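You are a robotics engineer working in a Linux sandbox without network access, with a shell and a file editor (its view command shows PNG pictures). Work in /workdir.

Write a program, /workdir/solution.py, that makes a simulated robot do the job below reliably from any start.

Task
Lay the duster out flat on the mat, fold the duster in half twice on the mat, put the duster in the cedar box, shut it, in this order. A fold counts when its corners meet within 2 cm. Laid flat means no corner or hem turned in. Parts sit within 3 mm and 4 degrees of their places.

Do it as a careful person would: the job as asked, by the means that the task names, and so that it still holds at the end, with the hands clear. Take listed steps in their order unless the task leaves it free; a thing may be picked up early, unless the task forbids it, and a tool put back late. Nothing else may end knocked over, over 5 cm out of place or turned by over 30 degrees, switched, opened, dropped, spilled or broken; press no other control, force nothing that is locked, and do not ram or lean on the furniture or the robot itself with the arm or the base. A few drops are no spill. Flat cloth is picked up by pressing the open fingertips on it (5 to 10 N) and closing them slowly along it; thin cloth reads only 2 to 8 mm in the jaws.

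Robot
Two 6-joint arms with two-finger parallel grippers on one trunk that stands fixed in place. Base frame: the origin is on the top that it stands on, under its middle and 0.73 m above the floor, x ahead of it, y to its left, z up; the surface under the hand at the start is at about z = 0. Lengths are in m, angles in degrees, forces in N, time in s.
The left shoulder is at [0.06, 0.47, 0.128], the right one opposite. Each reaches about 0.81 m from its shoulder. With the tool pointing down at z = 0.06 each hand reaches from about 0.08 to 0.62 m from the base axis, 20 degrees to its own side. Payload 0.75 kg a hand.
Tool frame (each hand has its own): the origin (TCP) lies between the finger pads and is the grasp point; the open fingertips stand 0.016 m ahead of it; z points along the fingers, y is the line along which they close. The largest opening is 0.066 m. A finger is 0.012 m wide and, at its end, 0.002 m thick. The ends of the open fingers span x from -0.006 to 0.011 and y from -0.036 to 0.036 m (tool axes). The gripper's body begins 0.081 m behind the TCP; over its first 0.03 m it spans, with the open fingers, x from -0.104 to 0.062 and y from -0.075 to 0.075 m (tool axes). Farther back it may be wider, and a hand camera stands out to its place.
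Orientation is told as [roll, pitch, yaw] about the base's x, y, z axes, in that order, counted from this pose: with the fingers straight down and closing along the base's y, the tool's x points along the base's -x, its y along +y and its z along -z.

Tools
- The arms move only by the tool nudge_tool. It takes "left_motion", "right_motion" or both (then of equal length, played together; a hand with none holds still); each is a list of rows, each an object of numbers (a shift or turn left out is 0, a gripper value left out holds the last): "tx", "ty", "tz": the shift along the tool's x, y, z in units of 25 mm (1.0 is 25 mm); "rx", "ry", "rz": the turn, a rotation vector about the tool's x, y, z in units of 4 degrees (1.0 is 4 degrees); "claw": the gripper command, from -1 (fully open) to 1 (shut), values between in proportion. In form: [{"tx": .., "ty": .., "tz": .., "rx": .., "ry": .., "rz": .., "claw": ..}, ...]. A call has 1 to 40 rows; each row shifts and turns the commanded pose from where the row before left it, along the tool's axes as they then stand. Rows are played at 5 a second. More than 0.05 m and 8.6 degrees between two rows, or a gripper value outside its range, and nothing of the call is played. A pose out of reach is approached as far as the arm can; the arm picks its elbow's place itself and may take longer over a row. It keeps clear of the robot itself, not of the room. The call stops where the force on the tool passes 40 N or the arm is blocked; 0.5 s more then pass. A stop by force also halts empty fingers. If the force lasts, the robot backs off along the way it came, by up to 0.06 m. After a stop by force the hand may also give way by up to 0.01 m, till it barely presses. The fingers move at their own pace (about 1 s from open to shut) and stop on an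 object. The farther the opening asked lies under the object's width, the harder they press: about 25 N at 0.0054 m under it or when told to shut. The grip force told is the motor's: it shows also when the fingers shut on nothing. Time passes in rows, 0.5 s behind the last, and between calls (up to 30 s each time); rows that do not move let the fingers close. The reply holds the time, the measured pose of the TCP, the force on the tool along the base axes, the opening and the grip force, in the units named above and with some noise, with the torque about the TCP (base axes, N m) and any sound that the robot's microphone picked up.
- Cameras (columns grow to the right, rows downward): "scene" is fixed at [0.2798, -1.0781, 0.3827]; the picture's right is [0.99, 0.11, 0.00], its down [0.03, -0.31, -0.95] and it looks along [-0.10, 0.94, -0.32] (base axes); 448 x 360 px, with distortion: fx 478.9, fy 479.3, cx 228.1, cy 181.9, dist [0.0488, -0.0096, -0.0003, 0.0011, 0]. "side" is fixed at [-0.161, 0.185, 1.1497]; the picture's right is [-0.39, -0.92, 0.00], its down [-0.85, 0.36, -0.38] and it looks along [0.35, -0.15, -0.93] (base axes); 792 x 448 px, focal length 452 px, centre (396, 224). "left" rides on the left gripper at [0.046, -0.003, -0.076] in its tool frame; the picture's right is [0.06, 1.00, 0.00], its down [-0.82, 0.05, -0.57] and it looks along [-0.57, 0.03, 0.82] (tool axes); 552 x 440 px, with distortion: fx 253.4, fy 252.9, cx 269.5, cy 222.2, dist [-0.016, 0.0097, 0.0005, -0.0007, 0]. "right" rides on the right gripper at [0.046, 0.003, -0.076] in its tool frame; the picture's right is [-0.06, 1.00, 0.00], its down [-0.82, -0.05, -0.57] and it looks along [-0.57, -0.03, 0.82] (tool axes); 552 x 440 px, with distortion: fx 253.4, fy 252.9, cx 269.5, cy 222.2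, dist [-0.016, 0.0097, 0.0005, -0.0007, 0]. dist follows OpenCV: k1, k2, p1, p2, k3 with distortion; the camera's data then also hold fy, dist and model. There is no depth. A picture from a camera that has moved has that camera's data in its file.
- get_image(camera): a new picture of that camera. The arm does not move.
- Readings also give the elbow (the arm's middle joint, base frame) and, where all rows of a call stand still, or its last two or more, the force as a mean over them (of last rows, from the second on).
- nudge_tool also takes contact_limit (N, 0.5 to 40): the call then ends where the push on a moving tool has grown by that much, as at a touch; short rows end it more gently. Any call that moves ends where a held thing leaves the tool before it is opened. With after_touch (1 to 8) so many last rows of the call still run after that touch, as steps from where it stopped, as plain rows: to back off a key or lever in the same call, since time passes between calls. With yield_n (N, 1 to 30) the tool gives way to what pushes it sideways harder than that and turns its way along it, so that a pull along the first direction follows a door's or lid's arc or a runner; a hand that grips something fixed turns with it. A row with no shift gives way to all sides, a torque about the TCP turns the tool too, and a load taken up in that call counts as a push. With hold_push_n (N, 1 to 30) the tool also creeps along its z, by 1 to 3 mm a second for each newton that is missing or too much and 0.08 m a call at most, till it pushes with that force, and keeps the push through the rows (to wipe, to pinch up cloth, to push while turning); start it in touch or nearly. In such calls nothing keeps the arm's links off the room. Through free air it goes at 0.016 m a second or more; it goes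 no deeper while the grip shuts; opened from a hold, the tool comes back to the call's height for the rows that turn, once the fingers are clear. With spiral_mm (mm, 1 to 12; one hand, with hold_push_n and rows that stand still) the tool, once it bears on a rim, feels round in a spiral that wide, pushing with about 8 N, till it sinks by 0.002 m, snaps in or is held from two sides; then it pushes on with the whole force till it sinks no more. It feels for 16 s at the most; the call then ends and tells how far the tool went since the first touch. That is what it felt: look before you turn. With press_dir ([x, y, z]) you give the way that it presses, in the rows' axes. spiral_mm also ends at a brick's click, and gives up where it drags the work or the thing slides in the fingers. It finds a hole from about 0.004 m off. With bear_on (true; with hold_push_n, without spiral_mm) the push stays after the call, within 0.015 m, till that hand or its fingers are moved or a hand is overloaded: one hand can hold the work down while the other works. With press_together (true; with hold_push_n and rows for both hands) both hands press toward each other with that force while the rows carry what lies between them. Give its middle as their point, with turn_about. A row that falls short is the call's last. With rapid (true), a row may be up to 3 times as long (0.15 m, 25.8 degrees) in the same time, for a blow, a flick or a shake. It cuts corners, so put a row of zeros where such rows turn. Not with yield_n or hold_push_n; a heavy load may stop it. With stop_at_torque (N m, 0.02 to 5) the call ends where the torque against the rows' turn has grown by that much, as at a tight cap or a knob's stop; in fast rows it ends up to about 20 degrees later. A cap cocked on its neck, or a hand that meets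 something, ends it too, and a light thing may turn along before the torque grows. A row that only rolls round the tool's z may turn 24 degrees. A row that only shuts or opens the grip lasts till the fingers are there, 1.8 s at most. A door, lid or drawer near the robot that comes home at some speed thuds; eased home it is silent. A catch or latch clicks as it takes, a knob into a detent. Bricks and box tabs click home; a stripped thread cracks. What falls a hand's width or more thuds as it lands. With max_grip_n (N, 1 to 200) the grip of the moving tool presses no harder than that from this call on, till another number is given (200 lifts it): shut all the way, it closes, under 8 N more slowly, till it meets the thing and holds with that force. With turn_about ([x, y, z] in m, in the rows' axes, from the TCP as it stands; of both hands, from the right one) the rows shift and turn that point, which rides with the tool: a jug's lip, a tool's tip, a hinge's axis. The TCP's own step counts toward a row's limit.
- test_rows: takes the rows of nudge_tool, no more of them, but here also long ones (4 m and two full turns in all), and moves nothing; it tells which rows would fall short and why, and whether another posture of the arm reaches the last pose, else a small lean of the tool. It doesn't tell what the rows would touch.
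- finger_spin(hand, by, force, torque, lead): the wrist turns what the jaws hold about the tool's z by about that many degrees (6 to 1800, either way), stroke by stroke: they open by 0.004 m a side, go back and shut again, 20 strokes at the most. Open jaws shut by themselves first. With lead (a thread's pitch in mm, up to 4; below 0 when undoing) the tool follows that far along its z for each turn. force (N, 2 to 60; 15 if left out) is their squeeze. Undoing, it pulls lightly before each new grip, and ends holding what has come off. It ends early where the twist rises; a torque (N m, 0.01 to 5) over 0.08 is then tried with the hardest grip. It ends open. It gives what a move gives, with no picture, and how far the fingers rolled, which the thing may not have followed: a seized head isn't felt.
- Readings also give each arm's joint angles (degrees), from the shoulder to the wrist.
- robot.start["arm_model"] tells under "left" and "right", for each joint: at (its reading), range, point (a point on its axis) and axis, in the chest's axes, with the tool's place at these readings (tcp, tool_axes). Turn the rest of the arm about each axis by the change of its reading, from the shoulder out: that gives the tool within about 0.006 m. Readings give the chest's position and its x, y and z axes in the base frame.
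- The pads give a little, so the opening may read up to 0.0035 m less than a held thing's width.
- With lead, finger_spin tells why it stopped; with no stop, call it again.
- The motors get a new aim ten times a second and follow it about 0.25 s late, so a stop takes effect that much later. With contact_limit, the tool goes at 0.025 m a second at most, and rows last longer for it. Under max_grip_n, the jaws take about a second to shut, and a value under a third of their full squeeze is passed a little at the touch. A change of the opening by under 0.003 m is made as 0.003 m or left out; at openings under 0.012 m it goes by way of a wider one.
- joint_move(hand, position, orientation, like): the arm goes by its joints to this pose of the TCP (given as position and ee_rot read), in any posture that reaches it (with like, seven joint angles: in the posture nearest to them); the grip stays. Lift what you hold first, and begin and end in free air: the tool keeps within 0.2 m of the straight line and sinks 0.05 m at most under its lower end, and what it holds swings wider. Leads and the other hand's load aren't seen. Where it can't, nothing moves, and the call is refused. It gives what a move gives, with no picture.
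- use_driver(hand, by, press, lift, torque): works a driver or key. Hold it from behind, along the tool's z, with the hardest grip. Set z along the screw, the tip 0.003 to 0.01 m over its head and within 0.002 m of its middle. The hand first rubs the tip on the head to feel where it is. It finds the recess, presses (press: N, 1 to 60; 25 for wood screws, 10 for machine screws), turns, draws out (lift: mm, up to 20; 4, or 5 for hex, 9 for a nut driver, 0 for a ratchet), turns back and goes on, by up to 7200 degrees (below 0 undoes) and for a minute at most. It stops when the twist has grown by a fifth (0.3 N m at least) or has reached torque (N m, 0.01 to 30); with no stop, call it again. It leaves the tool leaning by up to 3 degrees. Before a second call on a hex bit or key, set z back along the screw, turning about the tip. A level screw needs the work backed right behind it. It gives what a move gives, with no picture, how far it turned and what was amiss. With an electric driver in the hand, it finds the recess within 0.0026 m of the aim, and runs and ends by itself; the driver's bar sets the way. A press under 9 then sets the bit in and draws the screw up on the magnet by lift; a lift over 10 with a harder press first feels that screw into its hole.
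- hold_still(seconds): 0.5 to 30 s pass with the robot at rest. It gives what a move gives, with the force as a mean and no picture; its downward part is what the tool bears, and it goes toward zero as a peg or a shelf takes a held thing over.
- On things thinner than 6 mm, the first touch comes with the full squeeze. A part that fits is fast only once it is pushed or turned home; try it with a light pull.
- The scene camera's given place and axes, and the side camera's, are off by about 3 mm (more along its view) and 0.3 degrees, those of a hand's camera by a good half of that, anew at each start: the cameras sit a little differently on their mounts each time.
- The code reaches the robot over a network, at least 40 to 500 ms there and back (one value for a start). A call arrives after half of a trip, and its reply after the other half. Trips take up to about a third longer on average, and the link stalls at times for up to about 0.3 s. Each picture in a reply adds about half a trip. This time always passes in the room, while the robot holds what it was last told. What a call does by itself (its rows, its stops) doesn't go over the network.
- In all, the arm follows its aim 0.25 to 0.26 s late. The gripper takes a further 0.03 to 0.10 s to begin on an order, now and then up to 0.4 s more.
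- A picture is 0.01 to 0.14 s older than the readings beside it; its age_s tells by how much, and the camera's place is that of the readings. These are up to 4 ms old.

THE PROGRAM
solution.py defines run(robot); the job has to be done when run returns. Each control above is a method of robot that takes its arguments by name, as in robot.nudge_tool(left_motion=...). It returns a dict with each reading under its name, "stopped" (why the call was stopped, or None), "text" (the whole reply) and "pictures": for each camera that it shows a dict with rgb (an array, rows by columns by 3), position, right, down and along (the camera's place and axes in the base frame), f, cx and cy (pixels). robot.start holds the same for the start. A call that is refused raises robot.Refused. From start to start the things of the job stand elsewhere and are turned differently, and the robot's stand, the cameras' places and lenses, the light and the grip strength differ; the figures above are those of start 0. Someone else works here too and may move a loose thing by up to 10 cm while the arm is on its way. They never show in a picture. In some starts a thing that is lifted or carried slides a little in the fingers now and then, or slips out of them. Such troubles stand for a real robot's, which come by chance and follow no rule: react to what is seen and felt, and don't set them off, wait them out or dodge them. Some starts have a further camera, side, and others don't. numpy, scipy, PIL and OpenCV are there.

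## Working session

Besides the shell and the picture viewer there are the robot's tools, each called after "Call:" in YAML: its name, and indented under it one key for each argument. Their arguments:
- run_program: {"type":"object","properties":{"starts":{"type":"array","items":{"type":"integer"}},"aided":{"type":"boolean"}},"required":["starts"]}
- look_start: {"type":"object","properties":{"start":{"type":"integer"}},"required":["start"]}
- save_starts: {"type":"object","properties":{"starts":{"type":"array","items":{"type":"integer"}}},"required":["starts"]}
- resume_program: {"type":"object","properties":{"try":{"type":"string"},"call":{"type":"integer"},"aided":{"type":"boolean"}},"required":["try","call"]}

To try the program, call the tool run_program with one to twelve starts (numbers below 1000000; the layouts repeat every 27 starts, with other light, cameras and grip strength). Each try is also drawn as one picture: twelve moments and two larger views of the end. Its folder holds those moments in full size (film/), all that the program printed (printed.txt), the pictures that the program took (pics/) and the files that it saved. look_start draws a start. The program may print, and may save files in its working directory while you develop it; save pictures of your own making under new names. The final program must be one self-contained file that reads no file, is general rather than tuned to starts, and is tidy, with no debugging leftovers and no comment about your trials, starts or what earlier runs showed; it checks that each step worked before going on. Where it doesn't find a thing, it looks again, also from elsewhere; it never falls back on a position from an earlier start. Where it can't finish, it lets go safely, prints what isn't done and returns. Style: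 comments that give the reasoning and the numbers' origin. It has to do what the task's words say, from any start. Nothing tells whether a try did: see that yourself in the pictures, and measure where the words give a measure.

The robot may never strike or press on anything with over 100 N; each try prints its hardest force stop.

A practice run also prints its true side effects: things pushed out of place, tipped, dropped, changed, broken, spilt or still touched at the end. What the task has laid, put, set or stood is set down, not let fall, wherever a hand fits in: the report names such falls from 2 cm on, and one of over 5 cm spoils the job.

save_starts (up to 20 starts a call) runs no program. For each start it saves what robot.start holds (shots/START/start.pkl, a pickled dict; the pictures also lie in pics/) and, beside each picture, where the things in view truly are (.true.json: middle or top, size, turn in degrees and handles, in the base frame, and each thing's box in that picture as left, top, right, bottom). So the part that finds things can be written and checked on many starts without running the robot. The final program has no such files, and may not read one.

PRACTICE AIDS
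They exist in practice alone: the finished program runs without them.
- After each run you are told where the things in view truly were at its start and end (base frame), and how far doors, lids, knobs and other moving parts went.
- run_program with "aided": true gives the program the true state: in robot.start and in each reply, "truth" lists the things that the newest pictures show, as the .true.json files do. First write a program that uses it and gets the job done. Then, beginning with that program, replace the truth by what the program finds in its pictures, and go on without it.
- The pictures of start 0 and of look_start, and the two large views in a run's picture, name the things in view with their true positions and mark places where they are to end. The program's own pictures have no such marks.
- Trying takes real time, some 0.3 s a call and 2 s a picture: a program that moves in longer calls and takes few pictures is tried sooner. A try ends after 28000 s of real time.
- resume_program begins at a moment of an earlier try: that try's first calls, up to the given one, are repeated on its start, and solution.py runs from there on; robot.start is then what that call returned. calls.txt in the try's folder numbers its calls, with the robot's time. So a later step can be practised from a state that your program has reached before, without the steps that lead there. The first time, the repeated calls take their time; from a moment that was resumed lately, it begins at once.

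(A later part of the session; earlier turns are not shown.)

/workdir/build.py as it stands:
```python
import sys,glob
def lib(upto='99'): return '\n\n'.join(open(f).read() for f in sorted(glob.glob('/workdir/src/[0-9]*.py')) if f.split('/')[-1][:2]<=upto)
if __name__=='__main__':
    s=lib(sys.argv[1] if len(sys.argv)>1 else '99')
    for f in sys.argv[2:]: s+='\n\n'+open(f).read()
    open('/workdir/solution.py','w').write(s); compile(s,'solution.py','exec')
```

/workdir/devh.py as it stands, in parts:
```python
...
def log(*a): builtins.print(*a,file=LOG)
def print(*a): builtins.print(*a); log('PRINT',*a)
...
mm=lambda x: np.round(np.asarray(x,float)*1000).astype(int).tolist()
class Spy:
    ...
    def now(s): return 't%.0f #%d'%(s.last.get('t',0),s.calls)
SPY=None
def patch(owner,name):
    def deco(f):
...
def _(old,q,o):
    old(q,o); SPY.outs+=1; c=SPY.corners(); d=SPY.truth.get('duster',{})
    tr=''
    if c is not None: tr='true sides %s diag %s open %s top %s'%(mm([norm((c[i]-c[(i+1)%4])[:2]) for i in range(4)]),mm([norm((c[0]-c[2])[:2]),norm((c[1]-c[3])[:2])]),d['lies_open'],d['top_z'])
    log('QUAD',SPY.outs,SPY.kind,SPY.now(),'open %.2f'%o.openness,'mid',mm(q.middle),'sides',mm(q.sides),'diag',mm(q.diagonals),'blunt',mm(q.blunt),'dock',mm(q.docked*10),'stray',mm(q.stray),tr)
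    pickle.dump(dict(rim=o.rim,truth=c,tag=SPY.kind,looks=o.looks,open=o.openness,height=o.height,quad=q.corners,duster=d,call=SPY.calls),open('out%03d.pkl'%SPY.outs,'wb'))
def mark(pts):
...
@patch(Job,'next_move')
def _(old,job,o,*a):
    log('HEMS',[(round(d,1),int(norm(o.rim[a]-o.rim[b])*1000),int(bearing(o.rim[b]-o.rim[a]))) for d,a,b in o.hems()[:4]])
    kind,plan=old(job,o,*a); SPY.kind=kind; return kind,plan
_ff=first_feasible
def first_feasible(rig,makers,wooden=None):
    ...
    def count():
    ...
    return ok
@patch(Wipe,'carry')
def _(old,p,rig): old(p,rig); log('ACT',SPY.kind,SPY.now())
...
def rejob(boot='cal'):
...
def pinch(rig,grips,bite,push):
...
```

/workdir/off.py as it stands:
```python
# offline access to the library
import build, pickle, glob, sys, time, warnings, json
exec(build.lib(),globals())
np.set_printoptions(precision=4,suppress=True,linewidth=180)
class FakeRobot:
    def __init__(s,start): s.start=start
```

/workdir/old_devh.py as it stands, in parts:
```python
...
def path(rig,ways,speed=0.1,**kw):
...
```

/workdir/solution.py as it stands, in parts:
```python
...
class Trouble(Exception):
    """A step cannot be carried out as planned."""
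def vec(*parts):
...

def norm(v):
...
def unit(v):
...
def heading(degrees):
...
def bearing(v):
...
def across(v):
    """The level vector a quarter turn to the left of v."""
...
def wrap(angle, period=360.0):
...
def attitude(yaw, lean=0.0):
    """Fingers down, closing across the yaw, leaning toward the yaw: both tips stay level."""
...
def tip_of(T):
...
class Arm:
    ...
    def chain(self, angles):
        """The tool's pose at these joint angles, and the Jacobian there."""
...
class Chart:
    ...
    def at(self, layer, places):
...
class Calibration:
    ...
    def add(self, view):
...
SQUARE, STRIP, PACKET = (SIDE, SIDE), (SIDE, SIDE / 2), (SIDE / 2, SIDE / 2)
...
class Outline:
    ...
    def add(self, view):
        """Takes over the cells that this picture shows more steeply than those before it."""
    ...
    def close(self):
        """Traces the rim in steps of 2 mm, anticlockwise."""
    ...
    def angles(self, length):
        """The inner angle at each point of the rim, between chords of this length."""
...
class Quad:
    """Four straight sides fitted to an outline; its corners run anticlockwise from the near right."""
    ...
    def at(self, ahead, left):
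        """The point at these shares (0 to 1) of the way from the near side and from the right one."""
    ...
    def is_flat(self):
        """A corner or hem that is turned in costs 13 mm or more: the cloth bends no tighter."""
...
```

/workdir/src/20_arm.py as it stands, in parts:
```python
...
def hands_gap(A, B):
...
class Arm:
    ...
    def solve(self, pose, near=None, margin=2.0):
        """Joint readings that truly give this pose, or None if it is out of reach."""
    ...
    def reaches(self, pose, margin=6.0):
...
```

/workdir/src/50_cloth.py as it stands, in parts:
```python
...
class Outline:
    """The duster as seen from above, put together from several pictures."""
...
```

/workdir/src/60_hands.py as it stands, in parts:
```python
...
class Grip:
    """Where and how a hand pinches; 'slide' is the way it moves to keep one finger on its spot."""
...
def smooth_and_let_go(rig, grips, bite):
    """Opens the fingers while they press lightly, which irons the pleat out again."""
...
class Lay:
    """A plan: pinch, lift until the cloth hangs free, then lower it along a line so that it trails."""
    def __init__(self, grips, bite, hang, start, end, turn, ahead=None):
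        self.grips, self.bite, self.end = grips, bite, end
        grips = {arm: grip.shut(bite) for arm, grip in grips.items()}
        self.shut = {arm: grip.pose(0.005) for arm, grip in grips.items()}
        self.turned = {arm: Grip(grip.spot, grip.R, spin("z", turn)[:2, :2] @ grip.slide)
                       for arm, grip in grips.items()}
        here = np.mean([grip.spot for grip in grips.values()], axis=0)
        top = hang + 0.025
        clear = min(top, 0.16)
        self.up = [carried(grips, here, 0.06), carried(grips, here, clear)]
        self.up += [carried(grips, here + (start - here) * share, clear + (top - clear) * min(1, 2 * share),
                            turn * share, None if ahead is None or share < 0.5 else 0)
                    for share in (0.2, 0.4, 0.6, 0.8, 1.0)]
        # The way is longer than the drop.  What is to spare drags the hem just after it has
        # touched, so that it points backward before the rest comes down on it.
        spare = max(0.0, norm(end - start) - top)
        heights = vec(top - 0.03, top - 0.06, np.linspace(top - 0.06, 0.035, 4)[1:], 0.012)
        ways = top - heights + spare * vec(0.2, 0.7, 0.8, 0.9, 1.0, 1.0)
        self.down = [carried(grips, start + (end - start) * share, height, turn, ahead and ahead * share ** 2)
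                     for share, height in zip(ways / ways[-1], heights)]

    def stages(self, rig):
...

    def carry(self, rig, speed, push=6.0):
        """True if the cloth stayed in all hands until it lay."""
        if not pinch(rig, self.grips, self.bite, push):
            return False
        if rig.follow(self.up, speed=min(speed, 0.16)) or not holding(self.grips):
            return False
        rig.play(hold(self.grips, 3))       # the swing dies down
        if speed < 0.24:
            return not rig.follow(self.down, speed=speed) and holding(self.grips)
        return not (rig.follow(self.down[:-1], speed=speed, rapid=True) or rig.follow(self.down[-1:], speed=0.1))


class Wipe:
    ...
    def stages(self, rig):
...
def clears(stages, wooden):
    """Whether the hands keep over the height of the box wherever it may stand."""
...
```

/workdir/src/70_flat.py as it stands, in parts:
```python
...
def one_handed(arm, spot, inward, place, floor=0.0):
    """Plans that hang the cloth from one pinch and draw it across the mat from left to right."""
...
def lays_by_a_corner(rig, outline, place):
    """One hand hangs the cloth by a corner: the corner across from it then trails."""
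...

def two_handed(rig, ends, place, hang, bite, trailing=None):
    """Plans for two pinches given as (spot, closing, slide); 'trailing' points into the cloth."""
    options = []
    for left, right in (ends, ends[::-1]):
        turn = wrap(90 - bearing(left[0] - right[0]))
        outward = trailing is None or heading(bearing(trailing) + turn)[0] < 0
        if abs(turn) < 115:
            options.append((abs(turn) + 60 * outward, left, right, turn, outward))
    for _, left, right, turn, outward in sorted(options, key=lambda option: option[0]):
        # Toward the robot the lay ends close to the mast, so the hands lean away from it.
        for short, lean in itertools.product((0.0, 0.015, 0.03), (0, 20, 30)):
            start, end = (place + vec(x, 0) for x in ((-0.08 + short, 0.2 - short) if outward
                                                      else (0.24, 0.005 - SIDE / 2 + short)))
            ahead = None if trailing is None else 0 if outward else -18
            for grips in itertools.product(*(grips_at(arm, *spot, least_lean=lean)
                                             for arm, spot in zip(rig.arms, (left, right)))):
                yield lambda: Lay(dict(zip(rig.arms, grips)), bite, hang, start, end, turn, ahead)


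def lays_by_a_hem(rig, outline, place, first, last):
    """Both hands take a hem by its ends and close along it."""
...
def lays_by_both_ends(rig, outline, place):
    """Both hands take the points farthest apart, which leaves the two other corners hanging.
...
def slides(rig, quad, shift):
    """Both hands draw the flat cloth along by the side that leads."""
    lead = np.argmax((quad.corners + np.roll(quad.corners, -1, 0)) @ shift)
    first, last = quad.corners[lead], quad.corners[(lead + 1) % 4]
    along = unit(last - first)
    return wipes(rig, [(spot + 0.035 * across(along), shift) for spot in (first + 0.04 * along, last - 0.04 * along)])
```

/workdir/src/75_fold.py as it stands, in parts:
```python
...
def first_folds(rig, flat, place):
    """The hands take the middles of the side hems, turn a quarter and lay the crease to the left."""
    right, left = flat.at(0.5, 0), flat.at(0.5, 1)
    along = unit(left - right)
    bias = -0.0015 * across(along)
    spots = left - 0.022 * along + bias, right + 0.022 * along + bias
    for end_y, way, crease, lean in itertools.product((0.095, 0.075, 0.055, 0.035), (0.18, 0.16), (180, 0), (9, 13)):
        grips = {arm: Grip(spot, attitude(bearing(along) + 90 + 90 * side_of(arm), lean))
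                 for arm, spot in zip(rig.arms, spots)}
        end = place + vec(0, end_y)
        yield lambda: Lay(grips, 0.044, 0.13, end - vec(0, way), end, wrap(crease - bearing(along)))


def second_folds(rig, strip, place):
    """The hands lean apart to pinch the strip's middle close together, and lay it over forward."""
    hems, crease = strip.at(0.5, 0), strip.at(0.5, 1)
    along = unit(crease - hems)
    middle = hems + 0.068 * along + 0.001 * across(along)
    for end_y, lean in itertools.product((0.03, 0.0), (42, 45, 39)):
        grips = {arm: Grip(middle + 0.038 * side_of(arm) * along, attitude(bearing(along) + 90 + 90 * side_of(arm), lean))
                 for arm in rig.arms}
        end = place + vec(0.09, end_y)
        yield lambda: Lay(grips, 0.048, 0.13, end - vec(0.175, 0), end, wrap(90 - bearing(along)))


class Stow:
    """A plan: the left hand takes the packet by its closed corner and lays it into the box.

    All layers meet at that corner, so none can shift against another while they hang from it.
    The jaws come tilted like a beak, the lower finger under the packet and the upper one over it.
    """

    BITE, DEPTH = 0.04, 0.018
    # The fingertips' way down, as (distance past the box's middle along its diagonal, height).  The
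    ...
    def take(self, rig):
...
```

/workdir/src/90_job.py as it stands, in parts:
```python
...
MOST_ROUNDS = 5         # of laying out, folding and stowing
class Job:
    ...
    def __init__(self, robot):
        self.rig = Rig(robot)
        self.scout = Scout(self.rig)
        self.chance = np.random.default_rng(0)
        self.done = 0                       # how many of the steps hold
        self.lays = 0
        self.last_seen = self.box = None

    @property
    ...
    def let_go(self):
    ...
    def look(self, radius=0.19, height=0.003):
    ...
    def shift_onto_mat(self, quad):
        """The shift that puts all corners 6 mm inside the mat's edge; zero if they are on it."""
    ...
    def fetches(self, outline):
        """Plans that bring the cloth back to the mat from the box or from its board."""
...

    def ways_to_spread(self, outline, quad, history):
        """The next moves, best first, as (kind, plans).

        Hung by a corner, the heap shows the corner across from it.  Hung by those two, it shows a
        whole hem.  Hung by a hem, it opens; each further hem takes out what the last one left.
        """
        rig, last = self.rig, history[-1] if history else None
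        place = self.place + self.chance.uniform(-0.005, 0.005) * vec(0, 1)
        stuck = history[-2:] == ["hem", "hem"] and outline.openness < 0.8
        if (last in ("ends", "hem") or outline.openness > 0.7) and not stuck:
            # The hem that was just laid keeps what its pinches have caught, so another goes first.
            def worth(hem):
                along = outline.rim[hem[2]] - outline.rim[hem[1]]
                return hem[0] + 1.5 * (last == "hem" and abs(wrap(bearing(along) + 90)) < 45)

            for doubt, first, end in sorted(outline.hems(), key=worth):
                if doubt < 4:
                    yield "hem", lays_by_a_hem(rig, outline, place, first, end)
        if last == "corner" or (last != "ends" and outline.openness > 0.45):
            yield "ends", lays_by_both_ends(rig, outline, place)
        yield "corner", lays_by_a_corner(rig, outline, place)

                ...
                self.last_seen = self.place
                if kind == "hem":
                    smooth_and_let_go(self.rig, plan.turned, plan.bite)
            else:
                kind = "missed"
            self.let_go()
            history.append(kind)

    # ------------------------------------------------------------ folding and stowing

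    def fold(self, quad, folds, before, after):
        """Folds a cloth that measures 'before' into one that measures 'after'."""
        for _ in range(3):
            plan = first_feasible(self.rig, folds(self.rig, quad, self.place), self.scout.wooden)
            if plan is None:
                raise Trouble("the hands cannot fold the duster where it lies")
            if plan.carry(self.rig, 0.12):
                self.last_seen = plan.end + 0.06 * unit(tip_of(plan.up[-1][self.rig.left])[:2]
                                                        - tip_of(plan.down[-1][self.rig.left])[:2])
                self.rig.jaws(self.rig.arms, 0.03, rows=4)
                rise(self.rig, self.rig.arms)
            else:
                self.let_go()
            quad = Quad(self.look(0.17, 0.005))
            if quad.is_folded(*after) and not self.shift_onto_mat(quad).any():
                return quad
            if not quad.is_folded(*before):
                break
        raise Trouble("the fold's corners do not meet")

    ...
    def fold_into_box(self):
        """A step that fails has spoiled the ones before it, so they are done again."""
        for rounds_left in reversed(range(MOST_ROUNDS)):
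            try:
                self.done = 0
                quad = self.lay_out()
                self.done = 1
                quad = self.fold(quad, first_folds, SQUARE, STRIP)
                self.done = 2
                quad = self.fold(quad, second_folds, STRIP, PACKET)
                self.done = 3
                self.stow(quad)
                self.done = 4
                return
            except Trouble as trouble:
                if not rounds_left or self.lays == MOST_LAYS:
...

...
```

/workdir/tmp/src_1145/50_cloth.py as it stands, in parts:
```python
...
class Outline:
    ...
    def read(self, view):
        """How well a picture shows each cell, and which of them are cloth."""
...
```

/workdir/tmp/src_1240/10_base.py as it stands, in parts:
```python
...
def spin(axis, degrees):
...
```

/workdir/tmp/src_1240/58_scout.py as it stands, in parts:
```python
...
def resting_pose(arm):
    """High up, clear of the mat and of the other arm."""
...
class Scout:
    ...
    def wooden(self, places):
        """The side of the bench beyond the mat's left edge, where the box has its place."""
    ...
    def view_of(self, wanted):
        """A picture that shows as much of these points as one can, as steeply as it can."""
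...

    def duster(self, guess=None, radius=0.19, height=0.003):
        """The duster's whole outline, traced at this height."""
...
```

View /workdir/tmp/a.png

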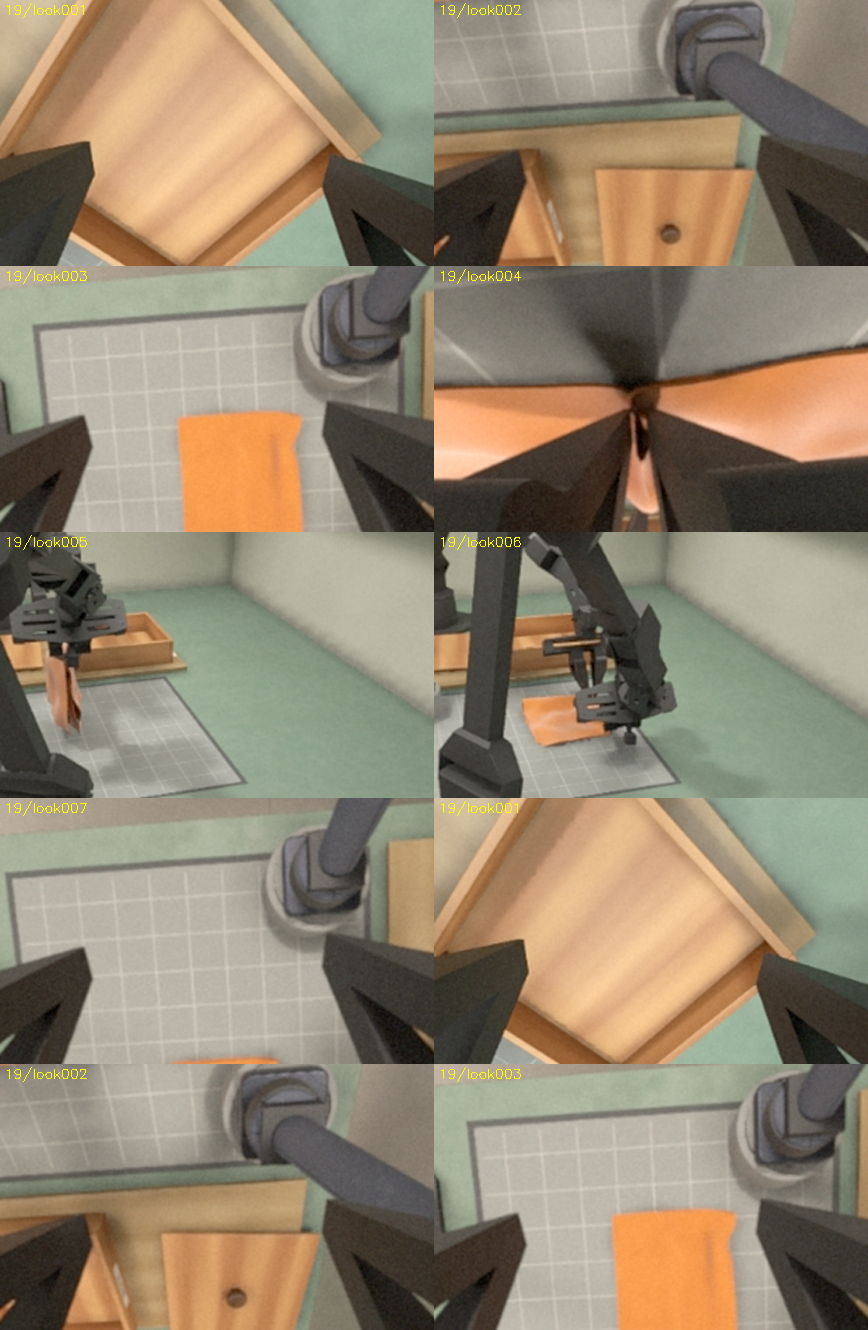

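```bash
cd /workdir && python3 - <<'EOF'
def sub(f,a,b):
    s=open(f).read(); assert s.count(a)==1,(f,a,s.count(a)); open(f,'w').write(s.replace(a,b))
sub('src/60_hands.py','''    def carry(self, rig, speed, push=6.0):
        """True if the cloth stayed in all hands until it lay."""
        if not pinch(rig, self.grips, self.bite, push):
            return False
        if rig.follow''','''    def take(self, rig, push=6.0):
        return pinch(rig, self.grips, self.bite, push)

    def carry(self, rig, speed):
        """True if the cloth stayed in all hands until it lay."""
        if rig.follow''')
sub('src/70_flat.py','''    along = unit(last - first)
    return wipes''','''    along = unit(last - first)
    shift = shift + 0.007 * unit(shift)     # the soft joints give that much before the cloth moves
    return wipes''')
sub('src/75_fold.py','''    bias = -0.0015 * across(along)
    spots = left - 0.022 * along + bias, right + 0.022 * along + bias
''','''    spots = left - 0.022 * along, right + 0.022 * along
''')
s=open('src/75_fold.py').read()
a=s.index('def second_folds'); b=s.index('class Stow')
s=s[:a]+'''def second_folds(rig, strip, place):
    """The hands lean apart to pinch the strip's middle close together, and lay it over forward.

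    The lower layer follows by friction alone and lags, so the bite is the widest.  The right hand
    takes the very edge of the hems: the pleat's round top then stays outside its jaws, where it
    cannot prop them open.
    """
    hems, crease = strip.at(0.5, 0), strip.at(0.5, 1)
    along = unit(crease - hems)
    bias = 0.003 * across(along)
    for end_y, lean in itertools.product((0.03, 0.0, 0.05), (30, 36, 42)):
        grips = {rig.left: Grip(crease - 0.02 * along + bias, attitude(bearing(-along), lean)),
                 rig.right: Grip(hems + 0.014 * along + bias, attitude(bearing(along), 45))}
        end = place + vec(0.09, end_y)
        yield lambda: Lay(grips, 0.064, 0.13, end - vec(0.175, 0), end, wrap(90 - bearing(along)))


'''+s[b:]
open('src/75_fold.py','w').write(s)

s=open('src/90_job.py').read()
a=s.index('    def ways_to_spread'); b=s.index('    # ------------------------------------------------------------ folding and stowing')
s=s[:a]+'''    def ways_to_spread(self, outline, history):
        """The next moves, best first, as (kind, plans).

        Hung by a corner, the heap shows the corner across from it.  Hung by those two, it shows a
        whole hem.  Hung by a hem, it opens; each further hem takes out what the last one left.
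        """
        rig, lays = self.rig, [None] + [kind for kind in history if kind not in ("missed", "slide")]
        last, place = lays[-1], self.place + vec(0, self.chance.uniform(-0.005, 0.005))
        stuck = lays[-3:] == ["hem"] * 3 and outline.openness < 0.8
        if (last in ("ends", "hem") or outline.openness > 0.7) and not stuck:
            hems = []
            for doubt, first, end in outline.hems():
                way = bearing(outline.rim[end] - outline.rim[first])
                if last == "ends":
                    # That lay leaves a triangle: its far side is a bend, its left side a single hem.
                    doubt += 9 * (abs(wrap(way - 90)) < 20) - 3 * (abs(wrap(way + 135)) < 30)
                elif last == "hem":
                    # The hem that was just laid keeps what its pinches have caught.
                    doubt += 1.5 * (abs(wrap(way - self.hem_laid)) < 45)
                hems.append((doubt, first, end))
            for rank, (doubt, first, end) in enumerate(sorted(hems)):
                if doubt < 4.5:
                    # With the best hem out of reach, the cloth goes where both hands reach all of it.
                    yield "hem", lays_by_a_hem(rig, outline, place + min(rank, 1) * vec(0.05, 0.065), first, end)
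        if last == "corner" or (last != "ends" and outline.openness > 0.45):
            yield "ends", lays_by_both_ends(rig, outline, place)
        yield "corner", lays_by_a_corner(rig, outline, place)

    def next_move(self, quad, history):
        outline = quad.outline
        if self.scout.wooden(outline.chart.places[outline.mask]).mean() < 0.5:
            moves = self.ways_to_spread(outline, history)
            if quad.is_flat() and history[-3:] != ["slide"] * 3:
                moves = itertools.chain([("slide", slides(self.rig, quad, self.shift_onto_mat(quad)))], moves)
            if history[-2:] == ["missed"] * 2:
                moves = [("corner", lays_from_anywhere(self.rig, outline, self.place, self.chance))]
            for kind, makers in moves:
                plan = first_feasible(self.rig, makers, self.scout.wooden)
                if plan:
                    return kind, plan
        plan = first_feasible(self.rig, self.fetches(outline))
        if plan is None:
            raise Trouble("no hand can take hold of the duster where it lies")
        return "fetch", plan

    def make_move(self, kind, plan):
        """Tells what became of the move: its kind, 'missed' or 'lost'."""
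        if kind == "slide":
            plan.carry(self.rig)
            return kind
        if not plan.take(self.rig):
            return "missed"
        self.last_seen = self.place
        # A hem is laid briskly, so that the far corners keep trailing.
        if not plan.carry(self.rig, 0.4 if kind == "hem" else 0.22):
            return "lost"
        if kind == "hem":
            self.hem_laid = 90 * np.sign(plan.end[0] - plan.start[0])
            smooth_and_let_go(self.rig, plan.turned, plan.bite)
        return kind

    def lay_out(self):
        history = []
        while True:
            quad = Quad(self.look())
            if quad.is_flat() and not self.shift_onto_mat(quad).any():
                quad = self.scout.inspect(quad)
                if quad.is_flat() and not self.shift_onto_mat(quad).any():
                    return quad
            if self.lays == MOST_LAYS:
                raise Trouble("the duster will not lie flat")
            self.lays += 1
            move = self.next_move(quad, history)
            try:
                history.append(self.make_move(*move))
            except Trouble:
                history.append("missed")
            self.let_go()

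'''+s[b:]
s=s.replace('''        self.last_seen = self.box = None
''','''        self.last_seen = self.box = self.hem_laid = None
''')
s=s.replace('''    def fold(self, quad, folds, before, after):''','''    def fold(self, quad, folds, push, before, after):''')
s=s.replace('''            if plan.carry(self.rig, 0.12):
                self.last_seen = plan.end + 0.06 * unit(tip_of(plan.up[-1][self.rig.left])[:2]
                                                        - tip_of(plan.down[-1][self.rig.left])[:2])
''','''            if plan.take(self.rig, push) and plan.carry(self.rig, 0.12):
                self.last_seen = plan.end + 0.06 * unit(plan.start - plan.end)
''')
s=s.replace('first_folds, SQUARE, STRIP','first_folds, 6.0, SQUARE, STRIP').replace('second_folds, STRIP, PACKET','second_folds, 9.0, STRIP, PACKET')
open('src/90_job.py','w').write(s)
sub('src/60_hands.py','self.grips, self.bite, self.end = grips, bite, end','self.grips, self.bite, self.start, self.end = grips, bite, start, end')
sub('src/70_flat.py','''def two_handed(''','''def lays_from_anywhere(rig, outline, place, chance):
    """Where the corners give no hold, any spot well inside the rim will stir the heap."""
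    spots = outline.chart.places[outline.depth > min(0.03, 0.8 * outline.depth.max())]
    for spot in chance.choice(spots, 6):
        for arm in sorted(rig.arms, key=lambda arm: norm(spot - arm.shoulder[:2])):
            yield from one_handed(arm, spot, heading(chance.uniform(0, 180)), place)


def two_handed(''')
sub('src/58_scout.py','''    def duster(self''','''    def inspect(self, quad):
        """The quad once more, with each corner seen from straight above: a curled one hides at a slant."""
        outline = quad.outline
        for corner in quad.corners:
            near = np.linalg.norm(outline.chart.places - corner, axis=2) < 0.02
            view = self.view_of(outline.points[near]) if outline.quality[near].mean() < 0.96 else None
            if view is not None:
                outline.add(view)
        if outline.mask is None:
            raise Trouble("the duster has gone from its place")
        return Quad(outline.close())

    def duster(self''')

s=open('devh.py').read()
s=s.replace('''def _(old,job,o,*a):
    log('HEMS',''','''def _(old,job,q,*a):
    o=q.outline; log('HEMS',''').replace("kind,plan=old(job,o,*a)","kind,plan=old(job,q,*a)")
s=s.replace('''@patch(Wipe,'carry')''','''@patch(Lay,'take')
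def _(old,p,rig,*a):
    ok=old(p,rig,*a)
    if not ok: log('ACT',SPY.kind,'missed',mm([a.width*10 for a in p.grips]),SPY.now()); SPY.kind+='-m'
    return ok
@patch(Job,'make_move')
def _(old,job,*a):
    try: return old(job,*a)
    except Trouble as t: log('TROUBLE',t,SPY.now()); SPY.kind+='-t'; raise
@patch(Wipe,'carry')''')
s=s.replace("'dock',mm(q.docked*10),","'tip',[int(o.angles(0.01)[(i+np.arange(-8,9))%len(o.rim)].min()) for i in np.linalg.norm(o.rim[:,None]-q.corners,axis=2).argmin(0)],")
s=s.replace("d['lies_open'],d['top_z'])","d['lies_open'],d['top_z'])+' z%s'%mm([c[np.linalg.norm(c[:,:2]-k,axis=1).argmin(),2] for k in q.corners])")
s=s.replace("looks=o.looks,","looks=list(o.looks),")
open('devh.py','w').write(s)
EOF
cat > exp.py <<'EOF'
MOST_LAYS=9; MOST_ROUNDS=2
def _folded(q,l,w): return np.abs(q.sides-[l,w,l,w]).max()<0.025 and q.stray<0.02
Quad.is_folded=_folded
EOF
python3 build.py 99 devh.py exp.py && python3 -m pyflakes solution.py 2>/dev/null | head; sed -n '/def fold(self/,/def stow/p' src/90_job.py
```

```text
    def fold(self, quad, folds, push, before, after):
        """Folds a cloth that measures 'before' into one that measures 'after'."""
        for _ in range(3):
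            plan = first_feasible(self.rig, folds(self.rig, quad, self.place), self.scout.wooden)
            if plan is None:
                raise Trouble("the hands cannot fold the duster where it lies")
            if plan.take(self.rig, push) and plan.carry(self.rig, 0.12):
                self.last_seen = plan.end + 0.06 * unit(plan.start - plan.end)
                self.rig.jaws(self.rig.arms, 0.03, rows=4)
                rise(self.rig, self.rig.arms)
            else:
                self.let_go()
            quad = Quad(self.look(0.17, 0.005))
            if quad.is_folded(*after) and not self.shift_onto_mat(quad).any():
                return quad
            if not quad.is_folded(*before):
                break
        raise Trouble("the fold's corners do not meet")

    def stow(self, packet):
```

```bash
cd /workdir && cp exp.py tmp/exp_batch.py && cat > tmp/exp_feas.py <<'EOF'
def synth(poly):
    poly=np.array(poly,float); o=Outline(poly.mean(0),0.003,SPY.job.scout.wooden); m=np.zeros(o.orange.shape,np.uint8)
    cv2.fillPoly(m,[np.round((poly-o.chart.origin)/o.CELL)[:,::-1].astype(np.int32)],1); o.mask=m>0; o.looks=[]; return o.close()
def rect(c,a,b,t=0): return [c+spin('z',t)[:2,:2]@vec(x*a/2,y*b/2) for x,y in((-1,-1),(1,-1),(1,1),(-1,1))]
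def desc(p):
    if p is None: return 'NONE'
    return str([(a.name[0],mm(g.spot),round(bearing(g.R[:,1])-90),round(np.degrees(np.arccos(-g.R[2,2])))) for a,g in p.grips.items()])+' '+str(mm(getattr(p,'start',0)))+str(mm(getattr(p,'end',0)))
def main():
    job=rejob(); rig=job.rig; W=job.scout.wooden; P=job.place; log('place',P)
    for c,t in ((P,0),(P-vec(0.025,0),5),(P+vec(0,0.02),-6),(P-vec(0.01,0.03),0)):
        q=Quad(synth(rect(c,.27,.27,t))); log('R F1',mm(c),t,desc(first_feasible(rig,first_folds(rig,q,P),W)))
    for c,t in ((vec(0.21,-0.11),0),(vec(0.2,-0.13),4),(vec(0.22,-0.1),-4)):
        q=Quad(synth(rect(c,.27,.135,t))); log('R F2',mm(c),t,desc(first_feasible(rig,second_folds(rig,q,P),W)))
    for c in (P,P+vec(0.05,0.065),P+vec(0.08,0)):
        o=synth(rect(c,.27,.27))
        for d,a,b in o.hems(): log('R hem',mm(c),round(bearing(o.rim[b]-o.rim[a])),desc(first_feasible(rig,lays_by_a_hem(rig,o,P,a,b),W)))
    o=synth(rect(P,.27,.27))
    for d,a,b in o.hems(): log('R hem to mid',round(bearing(o.rim[b]-o.rim[a])),desc(first_feasible(rig,lays_by_a_hem(rig,o,P+vec(0.05,0.065),a,b),W)))
    for c,s in ((P+vec(0.08,0),vec(-0.085,0)),(P+vec(0.01,0),vec(-0.01,0)),(P+vec(0.05,0.065),vec(-0.055,-0.005)),(P+vec(0,-0.06),vec(0,0.02))):
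        log('R slide',mm(c),desc(first_feasible(rig,slides(rig,Quad(synth(rect(c,.27,.27))),s),W)))
    for f,h in (('12/out001',[]),('21/out001',[]),('16/out003',['ends']),('20/out003',['ends']),('23/out003',['ends']),('13/out003',['ends']),('14/out002',['corner'])):
        rim=pickle.load(open('/workdir/runs/049_start%s.pkl'%f,'rb'))['rim']
        if h==['corner']: rim=rim*[1,-1]+[0,-0.26]
        k,p=job.next_move(Quad(synth(rim)),h); log('R',f,k,desc(p))
EOF
python3 build.py 99 devh.py tmp/exp_feas.py
```

```text
(no output)
```

Call:
resume_program:
  try: "049_start19"
  call: 236
  aided: true

```text
start 19: the program ran to its end; ended at 555 s after 34 calls; force stops 0; side effects: none; picture: runs/059_start19/film.png
truly, at the start (base frame, m): duster middle [0.322, -0.495, 0.016], its own corners [[0.39, -0.594, 0.019], [0.312, -0.576, 0.017], [0.273, -0.39, 0.001], [0.407, -0.506, 0.023]], 32% lying open; mat top [0.158, -0.131, 0.0], turned 90.0 degrees; duster box top [0.288, 0.204, 0.017], turned -180.0 degrees; cedar lid middle [0.04, 0.24, 0.027], turned 86.0 degrees; cedar box middle [0.288, 0.204, 0.035], turned -90.0 degrees; cedar box job board middle [0.183, 0.204, 0.006], turned -90.0 degrees
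truly, at the end (base frame, m): duster middle [0.205, -0.113, 0.003], its own corners [[0.34, -0.172, 0.001], [0.342, -0.181, 0.001], [0.069, -0.178, 0.003], [0.068, -0.171, 0.001]], 49% lying open; mat top [0.158, -0.131, 0.0], turned 90.0 degrees; duster box top [0.288, 0.204, 0.017], turned -180.0 degrees; cedar lid middle [0.04, 0.24, 0.027], turned 86.0 degrees; cedar box middle [0.288, 0.204, 0.035], turned -90.0 degrees; cedar box job board middle [0.183, 0.204, 0.006], turned -90.0 degrees
```

```bash
cd /workdir; grep -E "^(R |PLAN|place|CRASH)" runs/059_start19/log.txt | cut -c1-200 | paste - - | cut -c1-220; grep -A12 CRASH runs/059_start19/log.txt; grep " test " runs/059_start19/log.txt | cut -c1-250 | head -20
```

```text
place [ 0.2117 -0.1452]	PLAN Lay tried 2 tests 1 cpu 1.3 [212, -50]
R F1 [212, -145] 0 [('l', [212, -31], -90, 13), ('r', [212, -257], 90, 13)] [212, -230][212, -50]	PLAN Lay tried 2 tests 1 cpu 1.2 [212, -50]
R F1 [187, -145] 5 [('l', [177, -33], -85, 13), ('r', [197, -257], -265, 13)] [212, -230][212, -50]	PLAN Lay tried 2 tests 1 cpu 1.1 [212, -50]
R F1 [212, -125] -6 [('l', [223, -13], -96, 13), ('r', [200, -237], 84, 13)] [212, -230][212, -50]	PLAN Lay tried 2 tests 1 cpu 1.3 [212, -50]
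R F1 [202, -175] 0 [('l', [202, -61], -90, 13), ('r', [202, -289], 90, 13)] [212, -230][212, -50]	PLAN Lay tried 1 tests 1 cpu 0.3 [302, -115]
R F2 [210, -110] 0 [('l', [207, -62], -90, 30), ('r', [207, -164], 90, 45)] [127, -115][302, -115]	PLAN Lay tried 1 tests 1 cpu 0.2 [302, -115]
R F2 [200, -130] 4 [('l', [194, -83], -86, 30), ('r', [201, -183], -266, 45)] [127, -115][302, -115]	PLAN Lay tried 1 tests 1 cpu 0.2 [302, -115]
R F2 [220, -100] -4 [('l', [220, -53], -94, 30), ('r', [213, -153], 86, 45)] [127, -115][302, -115]	PLAN Lay tried 1 tests 1 cpu 0.8 [82, -145]
R hem [212, -145] -90 [('l', [88, -38], 0, 0), ('r', [88, -252], 0, 0)] [452, -145][82, -145]	PLAN Lay tried 1 tests 1 cpu 0.9 [412, -145]
R hem [212, -145] 90 [('l', [336, -38], 0, 0), ('r', [336, -250], 0, 0)] [132, -145][412, -145]	PLAN Lay tried 1 tests 1 cpu 1.1 [82, -145]
R hem [212, -145] -180 [('l', [319, -21], -90, 0), ('r', [103, -21], -270, 0)] [452, -145][82, -145]	PLAN NoneType tried 0 tests 0 cpu 1.9 0
R hem [212, -145] 0 NONE	PLAN Lay tried 1 tests 1 cpu 0.8 [82, -145]
R hem [262, -80] -90 [('l', [138, 27], 0, 0), ('r', [138, -189], 0, 0)] [452, -145][82, -145]	PLAN Lay tried 1 tests 1 cpu 0.7 [412, -145]
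R hem [262, -80] 90 [('l', [386, 27], 0, 0), ('r', [386, -187], 0, 0)] [132, -145][412, -145]	PLAN Lay tried 1 tests 1 cpu 0.8 [82, -145]
R hem [262, -80] -180 [('l', [369, 44], -90, 0), ('r', [153, 44], -270, 0)] [452, -145][82, -145]	PLAN NoneType tried 24 tests 0 cpu 16.5 0
R hem [262, -80] 0 NONE	PLAN Lay tried 1 tests 1 cpu 0.7 [82, -145]
R hem [292, -145] -90 [('l', [168, -38], 0, 0), ('r', [168, -252], 0, 0)] [452, -145][82, -145]	PLAN Lay tried 1 tests 1 cpu 1.1 [412, -145]
R hem [292, -145] 90 [('l', [416, -38], 0, 20), ('r', [416, -250], 0, 0)] [132, -145][412, -145]	PLAN Lay tried 2 tests 2 cpu 2.6 [82, -145]
R hem [292, -145] -180 [('l', [399, -21], -90, 10), ('r', [183, -21], -90, 0)] [452, -145][82, -145]	PLAN NoneType tried 0 tests 0 cpu 2.3 0
R hem [292, -145] 0 NONE	PLAN Lay tried 1 tests 1 cpu 0.7 [132, -80]
R hem to mid -90 [('l', [88, -38], 0, 0), ('r', [88, -252], 0, 0)] [502, -80][132, -80]	PLAN Lay tried 1 tests 1 cpu 0.8 [462, -80]
R hem to mid 90 [('l', [336, -38], 0, 0), ('r', [336, -250], 0, 0)] [182, -80][462, -80]	PLAN Lay tried 1 tests 1 cpu 1.3 [132, -80]
R hem to mid -180 [('l', [319, -21], -90, 0), ('r', [103, -21], -270, 0)] [502, -80][132, -80]	PLAN NoneType tried 0 tests 0 cpu 2.6 0
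R hem to mid 0 NONE	PLAN Wipe tried 1 tests 1 cpu 0.1 0
R slide [292, -145] [('l', [191, -49], 0, 0), ('r', [191, -239], 0, 0)] 00	PLAN Wipe tried 1 tests 1 cpu 0.1 0
R slide [222, -145] [('l', [121, -49], 0, 0), ('r', [121, -239], 0, 0)] 00	PLAN Wipe tried 1 tests 1 cpu 0.1 0
R slide [262, -80] [('l', [161, 16], 0, 0), ('r', [161, -176], 0, 0)] 00	PLAN Wipe tried 5 tests 1 cpu 0.6 0
R slide [212, -205] [('l', [308, -104], -45, 10), ('r', [116, -104], -225, 0)] 00	PLAN Lay tried 2 tests 2 cpu 0.9 [262, -354]
R 12/out001 corner [('r', [338, -411], -86, 0)] [272, 56][262, -354]	PLAN Lay tried 1 tests 1 cpu 0.4 [262, -357]
R 21/out001 corner [('r', [249, -394], -38, 0)] [272, 53][262, -357]	PLAN NoneType tried 24 tests 0 cpu 21.4 0
PLAN NoneType tried 24 tests 0 cpu 14.7 0	PLAN NoneType tried 0 tests 0 cpu 0.7 0
PLAN NoneType tried 0 tests 0 cpu 0.7 0	PLAN Lay tried 1 tests 1 cpu 0.5 [262, -360]
R 16/out003 corner [('r', [297, -141], -19, 0)] [272, 50][262, -360]	PLAN NoneType tried 24 tests 0 cpu 18.4 0
PLAN NoneType tried 0 tests 0 cpu 0.6 0	PLAN NoneType tried 0 tests 0 cpu 0.7 0
PLAN Lay tried 1 tests 1 cpu 0.5 [262, -360]	R 20/out003 corner [('r', [281, -138], -14, 0)] [272, 50][262, -360]
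PLAN NoneType tried 24 tests 0 cpu 19.1 0	PLAN NoneType tried 24 tests 0 cpu 16.3 0
PLAN NoneType tried 0 tests 0 cpu 0.9 0	PLAN NoneType tried 0 tests 0 cpu 0.9 0
PLAN Lay tried 1 tests 1 cpu 0.9 [262, -352]	R 23/out003 corner [('r', [413, -16], 68, 0)] [272, 58][262, -352]
PLAN NoneType tried 24 tests 0 cpu 24.8 0	PLAN NoneType tried 24 tests 0 cpu 16.0 0
PLAN NoneType tried 0 tests 0 cpu 1.2 0	PLAN NoneType tried 0 tests 0 cpu 0.9 0
PLAN Lay tried 1 tests 1 cpu 1.0 [262, -351]	R 13/out003 corner [('r', [446, -8], 81, 10)] [272, 59][262, -351]
PLAN Lay tried 1 tests 1 cpu 0.2 [412, -144]	R 14/out002 ends [('l', [296, 12], -103, 0), ('r', [264, -255], 77, 0)] [132, -144][412, -144]
 #18 test left hand would fall short: row 16 (row 16: the arm is stretched; short by 0.011 m and 2.0 degrees; another posture of the arm reaches the last pose)
 #27 test right hand would fall short: row 13, 14, 15, 16, 17, 18, 19 (row 13: joint 6 at its end (1 is at the shoulder); short by 0.067 m and 29.0 degrees; another posture of the arm reaches the last pose)
```

```bash
cd /workdir && cat > offrig.py <<'EOF'
from off import *
np.set_printoptions(legacy='1.25')
mm=lambda x: np.round(np.asarray(x,float)*1000).astype(int).tolist()
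class Fake:
    class Refused(Exception): pass
    def __init__(s,n): s.start=pickle.load(open('/workdir/shots/%d/start.pkl'%n,'rb'))
    def get_image(s,camera): return s.start
    def test_rows(s,**k): return dict(text='')
def fakejob(n=19):
    job=Job(Fake(n)); errors,mat,model,grey=pickle.load(open('/workdir/tmp/cal%d.pkl'%n,'rb')); job.scout.calibration.mat=mat
    for a in job.rig.arms:
        a.errors=errors[a.name]; a.command_angles=a.angles=a.solve(resting_pose(a)); a.command=a.read_pose=a.chain(a.angles)[0]
    return job
def synth(job,poly):
    poly=np.array(poly,float); o=Outline(poly.mean(0),0.003,job.scout.wooden); m=np.zeros(o.orange.shape,np.uint8)
    cv2.fillPoly(m,[np.round((poly-o.chart.origin)/o.CELL)[:,::-1].astype(np.int32)],1); o.mask=m>0; o.looks=[]; return o.close()
def rect(c,a,b,t=0): return [c+spin('z',t)[:2,:2]@vec(x*a/2,y*b/2) for x,y in((-1,-1),(1,-1),(1,1),(-1,1))]
def desc(p):
    if p is None: return 'NONE'
    return str([(a.name[0],mm(g.spot),round(wrap(bearing(g.R[:,1])-90)),round(np.degrees(np.arccos(min(1,-g.R[2,2]))))) for a,g in p.grips.items()])+' '+str(mm(getattr(p,'start',0)))+str(mm(getattr(p,'end',0)))
def why(job,makers,most=8):
    rig=job.rig
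    for make in itertools.islice(makers,most):
        try: p=make(); st=p.stages(rig)
        except Trouble as t: print('  trouble',t); continue
        bad=[(i,a.name[0],mm(tip_of(T))) for i,s in enumerate(st) for a,T in s.items() if not a.reaches(T,1.0)]
        pair={a:a.aim for a in rig.arms}; g=[]
        for s in st: pair={**pair,**s}; g.append(hands_gap(*pair.values()))
        print(' ',desc(p),'clear',clears(st,job.scout.wooden),'unreach',bad,'gaps',mm(g))
EOF
cat > tmp/t1.py <<'EOF'
import sys; sys.path.insert(0,'/workdir')
from offrig import *
job=fakejob(); rig=job.rig; P=job.place
for f in ('16/out003','20/out003','23/out003'):
    o=synth(job,pickle.load(open('/workdir/runs/049_start%s.pkl'%f,'rb'))['rim'])
    for d,a,b in o.hems():
        w=bearing(o.rim[b]-o.rim[a]); print(f,round(d,1),round(w),mm(o.rim[a]),mm(o.rim[b]))
        if abs(wrap(w+135))<30: why(job,lays_by_a_hem(rig,o,P,a,b),4)
o=synth(job,rect(P+vec(0.05,0.065),.27,.27))
for d,a,b in o.hems():
    if abs(bearing(o.rim[b]-o.rim[a]))<10: why(job,lays_by_a_hem(rig,o,P,a,b),8)
print(np.degrees(rig.left.limits))
EOF
python3 tmp/t1.py
```

```text
16/out003 2.2 -57 [257, -128] [402, -352]
16/out003 3.0 -140 [447, 30] [257, -128]
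  [('l', [436, 3], -36, 10), ('r', [284, -121], 121, 0)] [452, -145][82, -145] clear True unreach [] gaps [220, 119, 76, 28, 28, 0, 0, 0, 0, 9, 34, 47, 60, 47, 29, 13, 7, 10, 12]
  [('l', [436, 3], -36, 10), ('r', [284, -121], -59, 0)] [452, -145][82, -145] clear True unreach [] gaps [255, 165, 93, 32, 32, 0, 0, 0, 5, 18, 44, 57, 69, 54, 30, 13, 7, 10, 12]
  [('l', [436, 3], 144, 10), ('r', [284, -121], 121, 0)] [452, -145][82, -145] clear True unreach [] gaps [186, 95, 61, 24, 24, 0, 0, 0, 0, 9, 34, 47, 60, 46, 22, 6, 0, 3, 4]
  [('l', [436, 3], 144, 10), ('r', [284, -121], -59, 0)] [452, -145][82, -145] clear True unreach [] gaps [221, 144, 85, 32, 32, 0, 0, 0, 5, 18, 44, 57, 69, 54, 30, 11, 3, 7, 9]
16/out003 3.9 -52 [266, -177] [402, -352]
16/out003 4.6 -131 [447, 30] [266, -177]
  [('l', [436, 3], -36, 10), ('r', [281, -148], 12, 0)] [452, -145][82, -145] clear True unreach [] gaps [235, 165, 85, 28, 28, 0, 0, 2, 14, 32, 51, 60, 69, 44, 20, 0, 0, 0, 0]
  trouble the right arm does not reach [ 0.385 -0.201  0.27 ]
  [('l', [436, 3], 144, 10), ('r', [281, -148], 12, 0)] [452, -145][82, -145] clear True unreach [] gaps [216, 142, 95, 31, 31, 8, 8, 16, 22, 32, 56, 68, 75, 49, 22, 0, 0, 0, 0]
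  trouble the right arm does not reach [ 0.385 -0.201  0.27 ]
16/out003 4.9 -45 [266, -177] [426, -339]
20/out003 1.3 -56 [241, -128] [392, -352]
20/out003 2.6 -141 [435, 27] [241, -128]
  [('l', [422, -2], -41, 10), ('r', [269, -121], 125, 0)] [452, -145][82, -145] clear True unreach [] gaps [218, 120, 77, 31, 31, 0, 0, 0, 1, 11, 35, 48, 61, 49, 34, 12, 4, 7, 8]
  [('l', [422, -2], -41, 10), ('r', [269, -121], -55, 0)] [452, -145][82, -145] clear True unreach [] gaps [253, 164, 90, 33, 33, 0, 0, 0, 5, 17, 42, 55, 68, 54, 35, 12, 4, 7, 8]
  [('l', [422, -2], 139, 10), ('r', [269, -121], 125, 0)] [452, -145][82, -145] clear True unreach [] gaps [186, 99, 69, 29, 29, 0, 0, 0, 1, 11, 35, 48, 61, 48, 30, 7, 0, 2, 3]
  [('l', [422, -2], 139, 10), ('r', [269, -121], -55, 0)] [452, -145][82, -145] clear True unreach [] gaps [221, 147, 85, 33, 33, 0, 0, 0, 5, 17, 42, 55, 68, 54, 35, 11, 2, 5, 6]
20/out003 2.9 -50 [241, -128] [415, -338]
23/out003 3.3 -55 [256, -120] [411, -343]
23/out003 3.7 -46 [257, -181] [411, -343]
23/out003 4.4 -140 [428, 23] [256, -120]
  [('l', [414, -2], -10, 0), ('r', [285, -113], 125, 0)] [452, -145][82, -145] clear True unreach [] gaps [214, 116, 66, 18, 18, 0, 0, 0, 0, 0, 14, 32, 48, 32, 17, 0, 0, 0, 0]
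  [('l', [414, -2], -10, 0), ('r', [285, -113], -55, 0)] [452, -145][82, -145] clear True unreach [] gaps [249, 155, 81, 18, 18, 0, 0, 0, 0, 1, 17, 35, 49, 32, 17, 0, 0, 0, 0]
  [('l', [414, -2], 170, 0), ('r', [285, -113], 125, 0)] [452, -145][82, -145] clear True unreach [] gaps [179, 75, 18, 4, 4, 0, 0, 0, 0, 0, 3, 19, 34, 18, 4, 0, 0, 0, 0]
  [('l', [414, -2], 170, 0), ('r', [285, -113], -55, 0)] [452, -145][82, -145] clear True unreach [] gaps [214, 124, 57, 4, 4, 0, 0, 0, 0, 1, 17, 32, 42, 19, 4, 0, 0, 0, 0]
23/out003 4.6 -39 [257, -181] [436, -327]
23/out003 5.2 -135 [403, 26] [256, -120]
  [('l', [415, -4], -13, 10), ('r', [285, -113], 125, 0)] [452, -145][82, -145] clear True unreach [] gaps [215, 113, 56, 2, 2, 0, 0, 0, 0, 0, 12, 31, 47, 36, 16, 0, 0, 0, 0]
  [('l', [415, -4], -13, 10), ('r', [285, -113], -55, 0)] [452, -145][82, -145] clear True unreach [] gaps [250, 154, 76, 2, 2, 0, 0, 0, 0, 0, 14, 33, 47, 36, 16, 0, 0, 0, 0]
  [('l', [415, -4], 167, 10), ('r', [285, -113], 125, 0)] [452, -145][82, -145] clear True unreach [] gaps [180, 76, 13, 0, 0, 0, 0, 0, 0, 0, 0, 18, 33, 23, 3, 0, 0, 0, 0]
  [('l', [415, -4], 167, 10), ('r', [285, -113], -55, 0)] [452, -145][82, -145] clear True unreach [] gaps [215, 124, 60, 0, 0, 0, 0, 0, 0, 0, 14, 30, 40, 24, 3, 0, 0, 0, 0]
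  [('l', [154, -204], -90, 30), ('r', [370, -204], 90, 0)] [452, -145][82, -145] clear True unreach [] gaps [167, 36, 22, 64, 64, 28, 28, 30, 33, 47, 88, 93, 91, 73, 56, 32, 28, 28, 28]
  trouble the right arm does not reach [ 0.429 -0.242  0.27 ]
  [('l', [154, -204], 90, 30), ('r', [370, -204], 90, 0)] [452, -145][82, -145] clear True unreach [] gaps [206, 92, 32, 65, 64, 28, 28, 30, 33, 47, 87, 93, 91, 73, 56, 32, 28, 28, 28]
  trouble the right arm does not reach [ 0.429 -0.242  0.27 ]
  [('l', [154, -204], -90, 30), ('r', [370, -204], 90, 20)] [452, -145][82, -145] clear True unreach [] gaps [174, 54, 23, 64, 64, 28, 28, 30, 34, 52, 88, 93, 91, 73, 56, 32, 28, 28, 28]
  trouble the right arm does not reach [ 0.429 -0.242  0.27 ]
  [('l', [154, -204], -90, 30), ('r', [370, -204], 90, 30)] [452, -145][82, -145] clear True unreach [] gaps [176, 59, 33, 64, 64, 28, 28, 33, 37, 57, 88, 93, 91, 73, 56, 32, 28, 28, 28]
  trouble the right arm does not reach [ 0.429 -0.242  0.27 ]
[[-175.  175.]
 [-104.   70.]
 [   2.  178.]
 [-175.  175.]
 [-105.  126.]
 [-175.  175.]]
```

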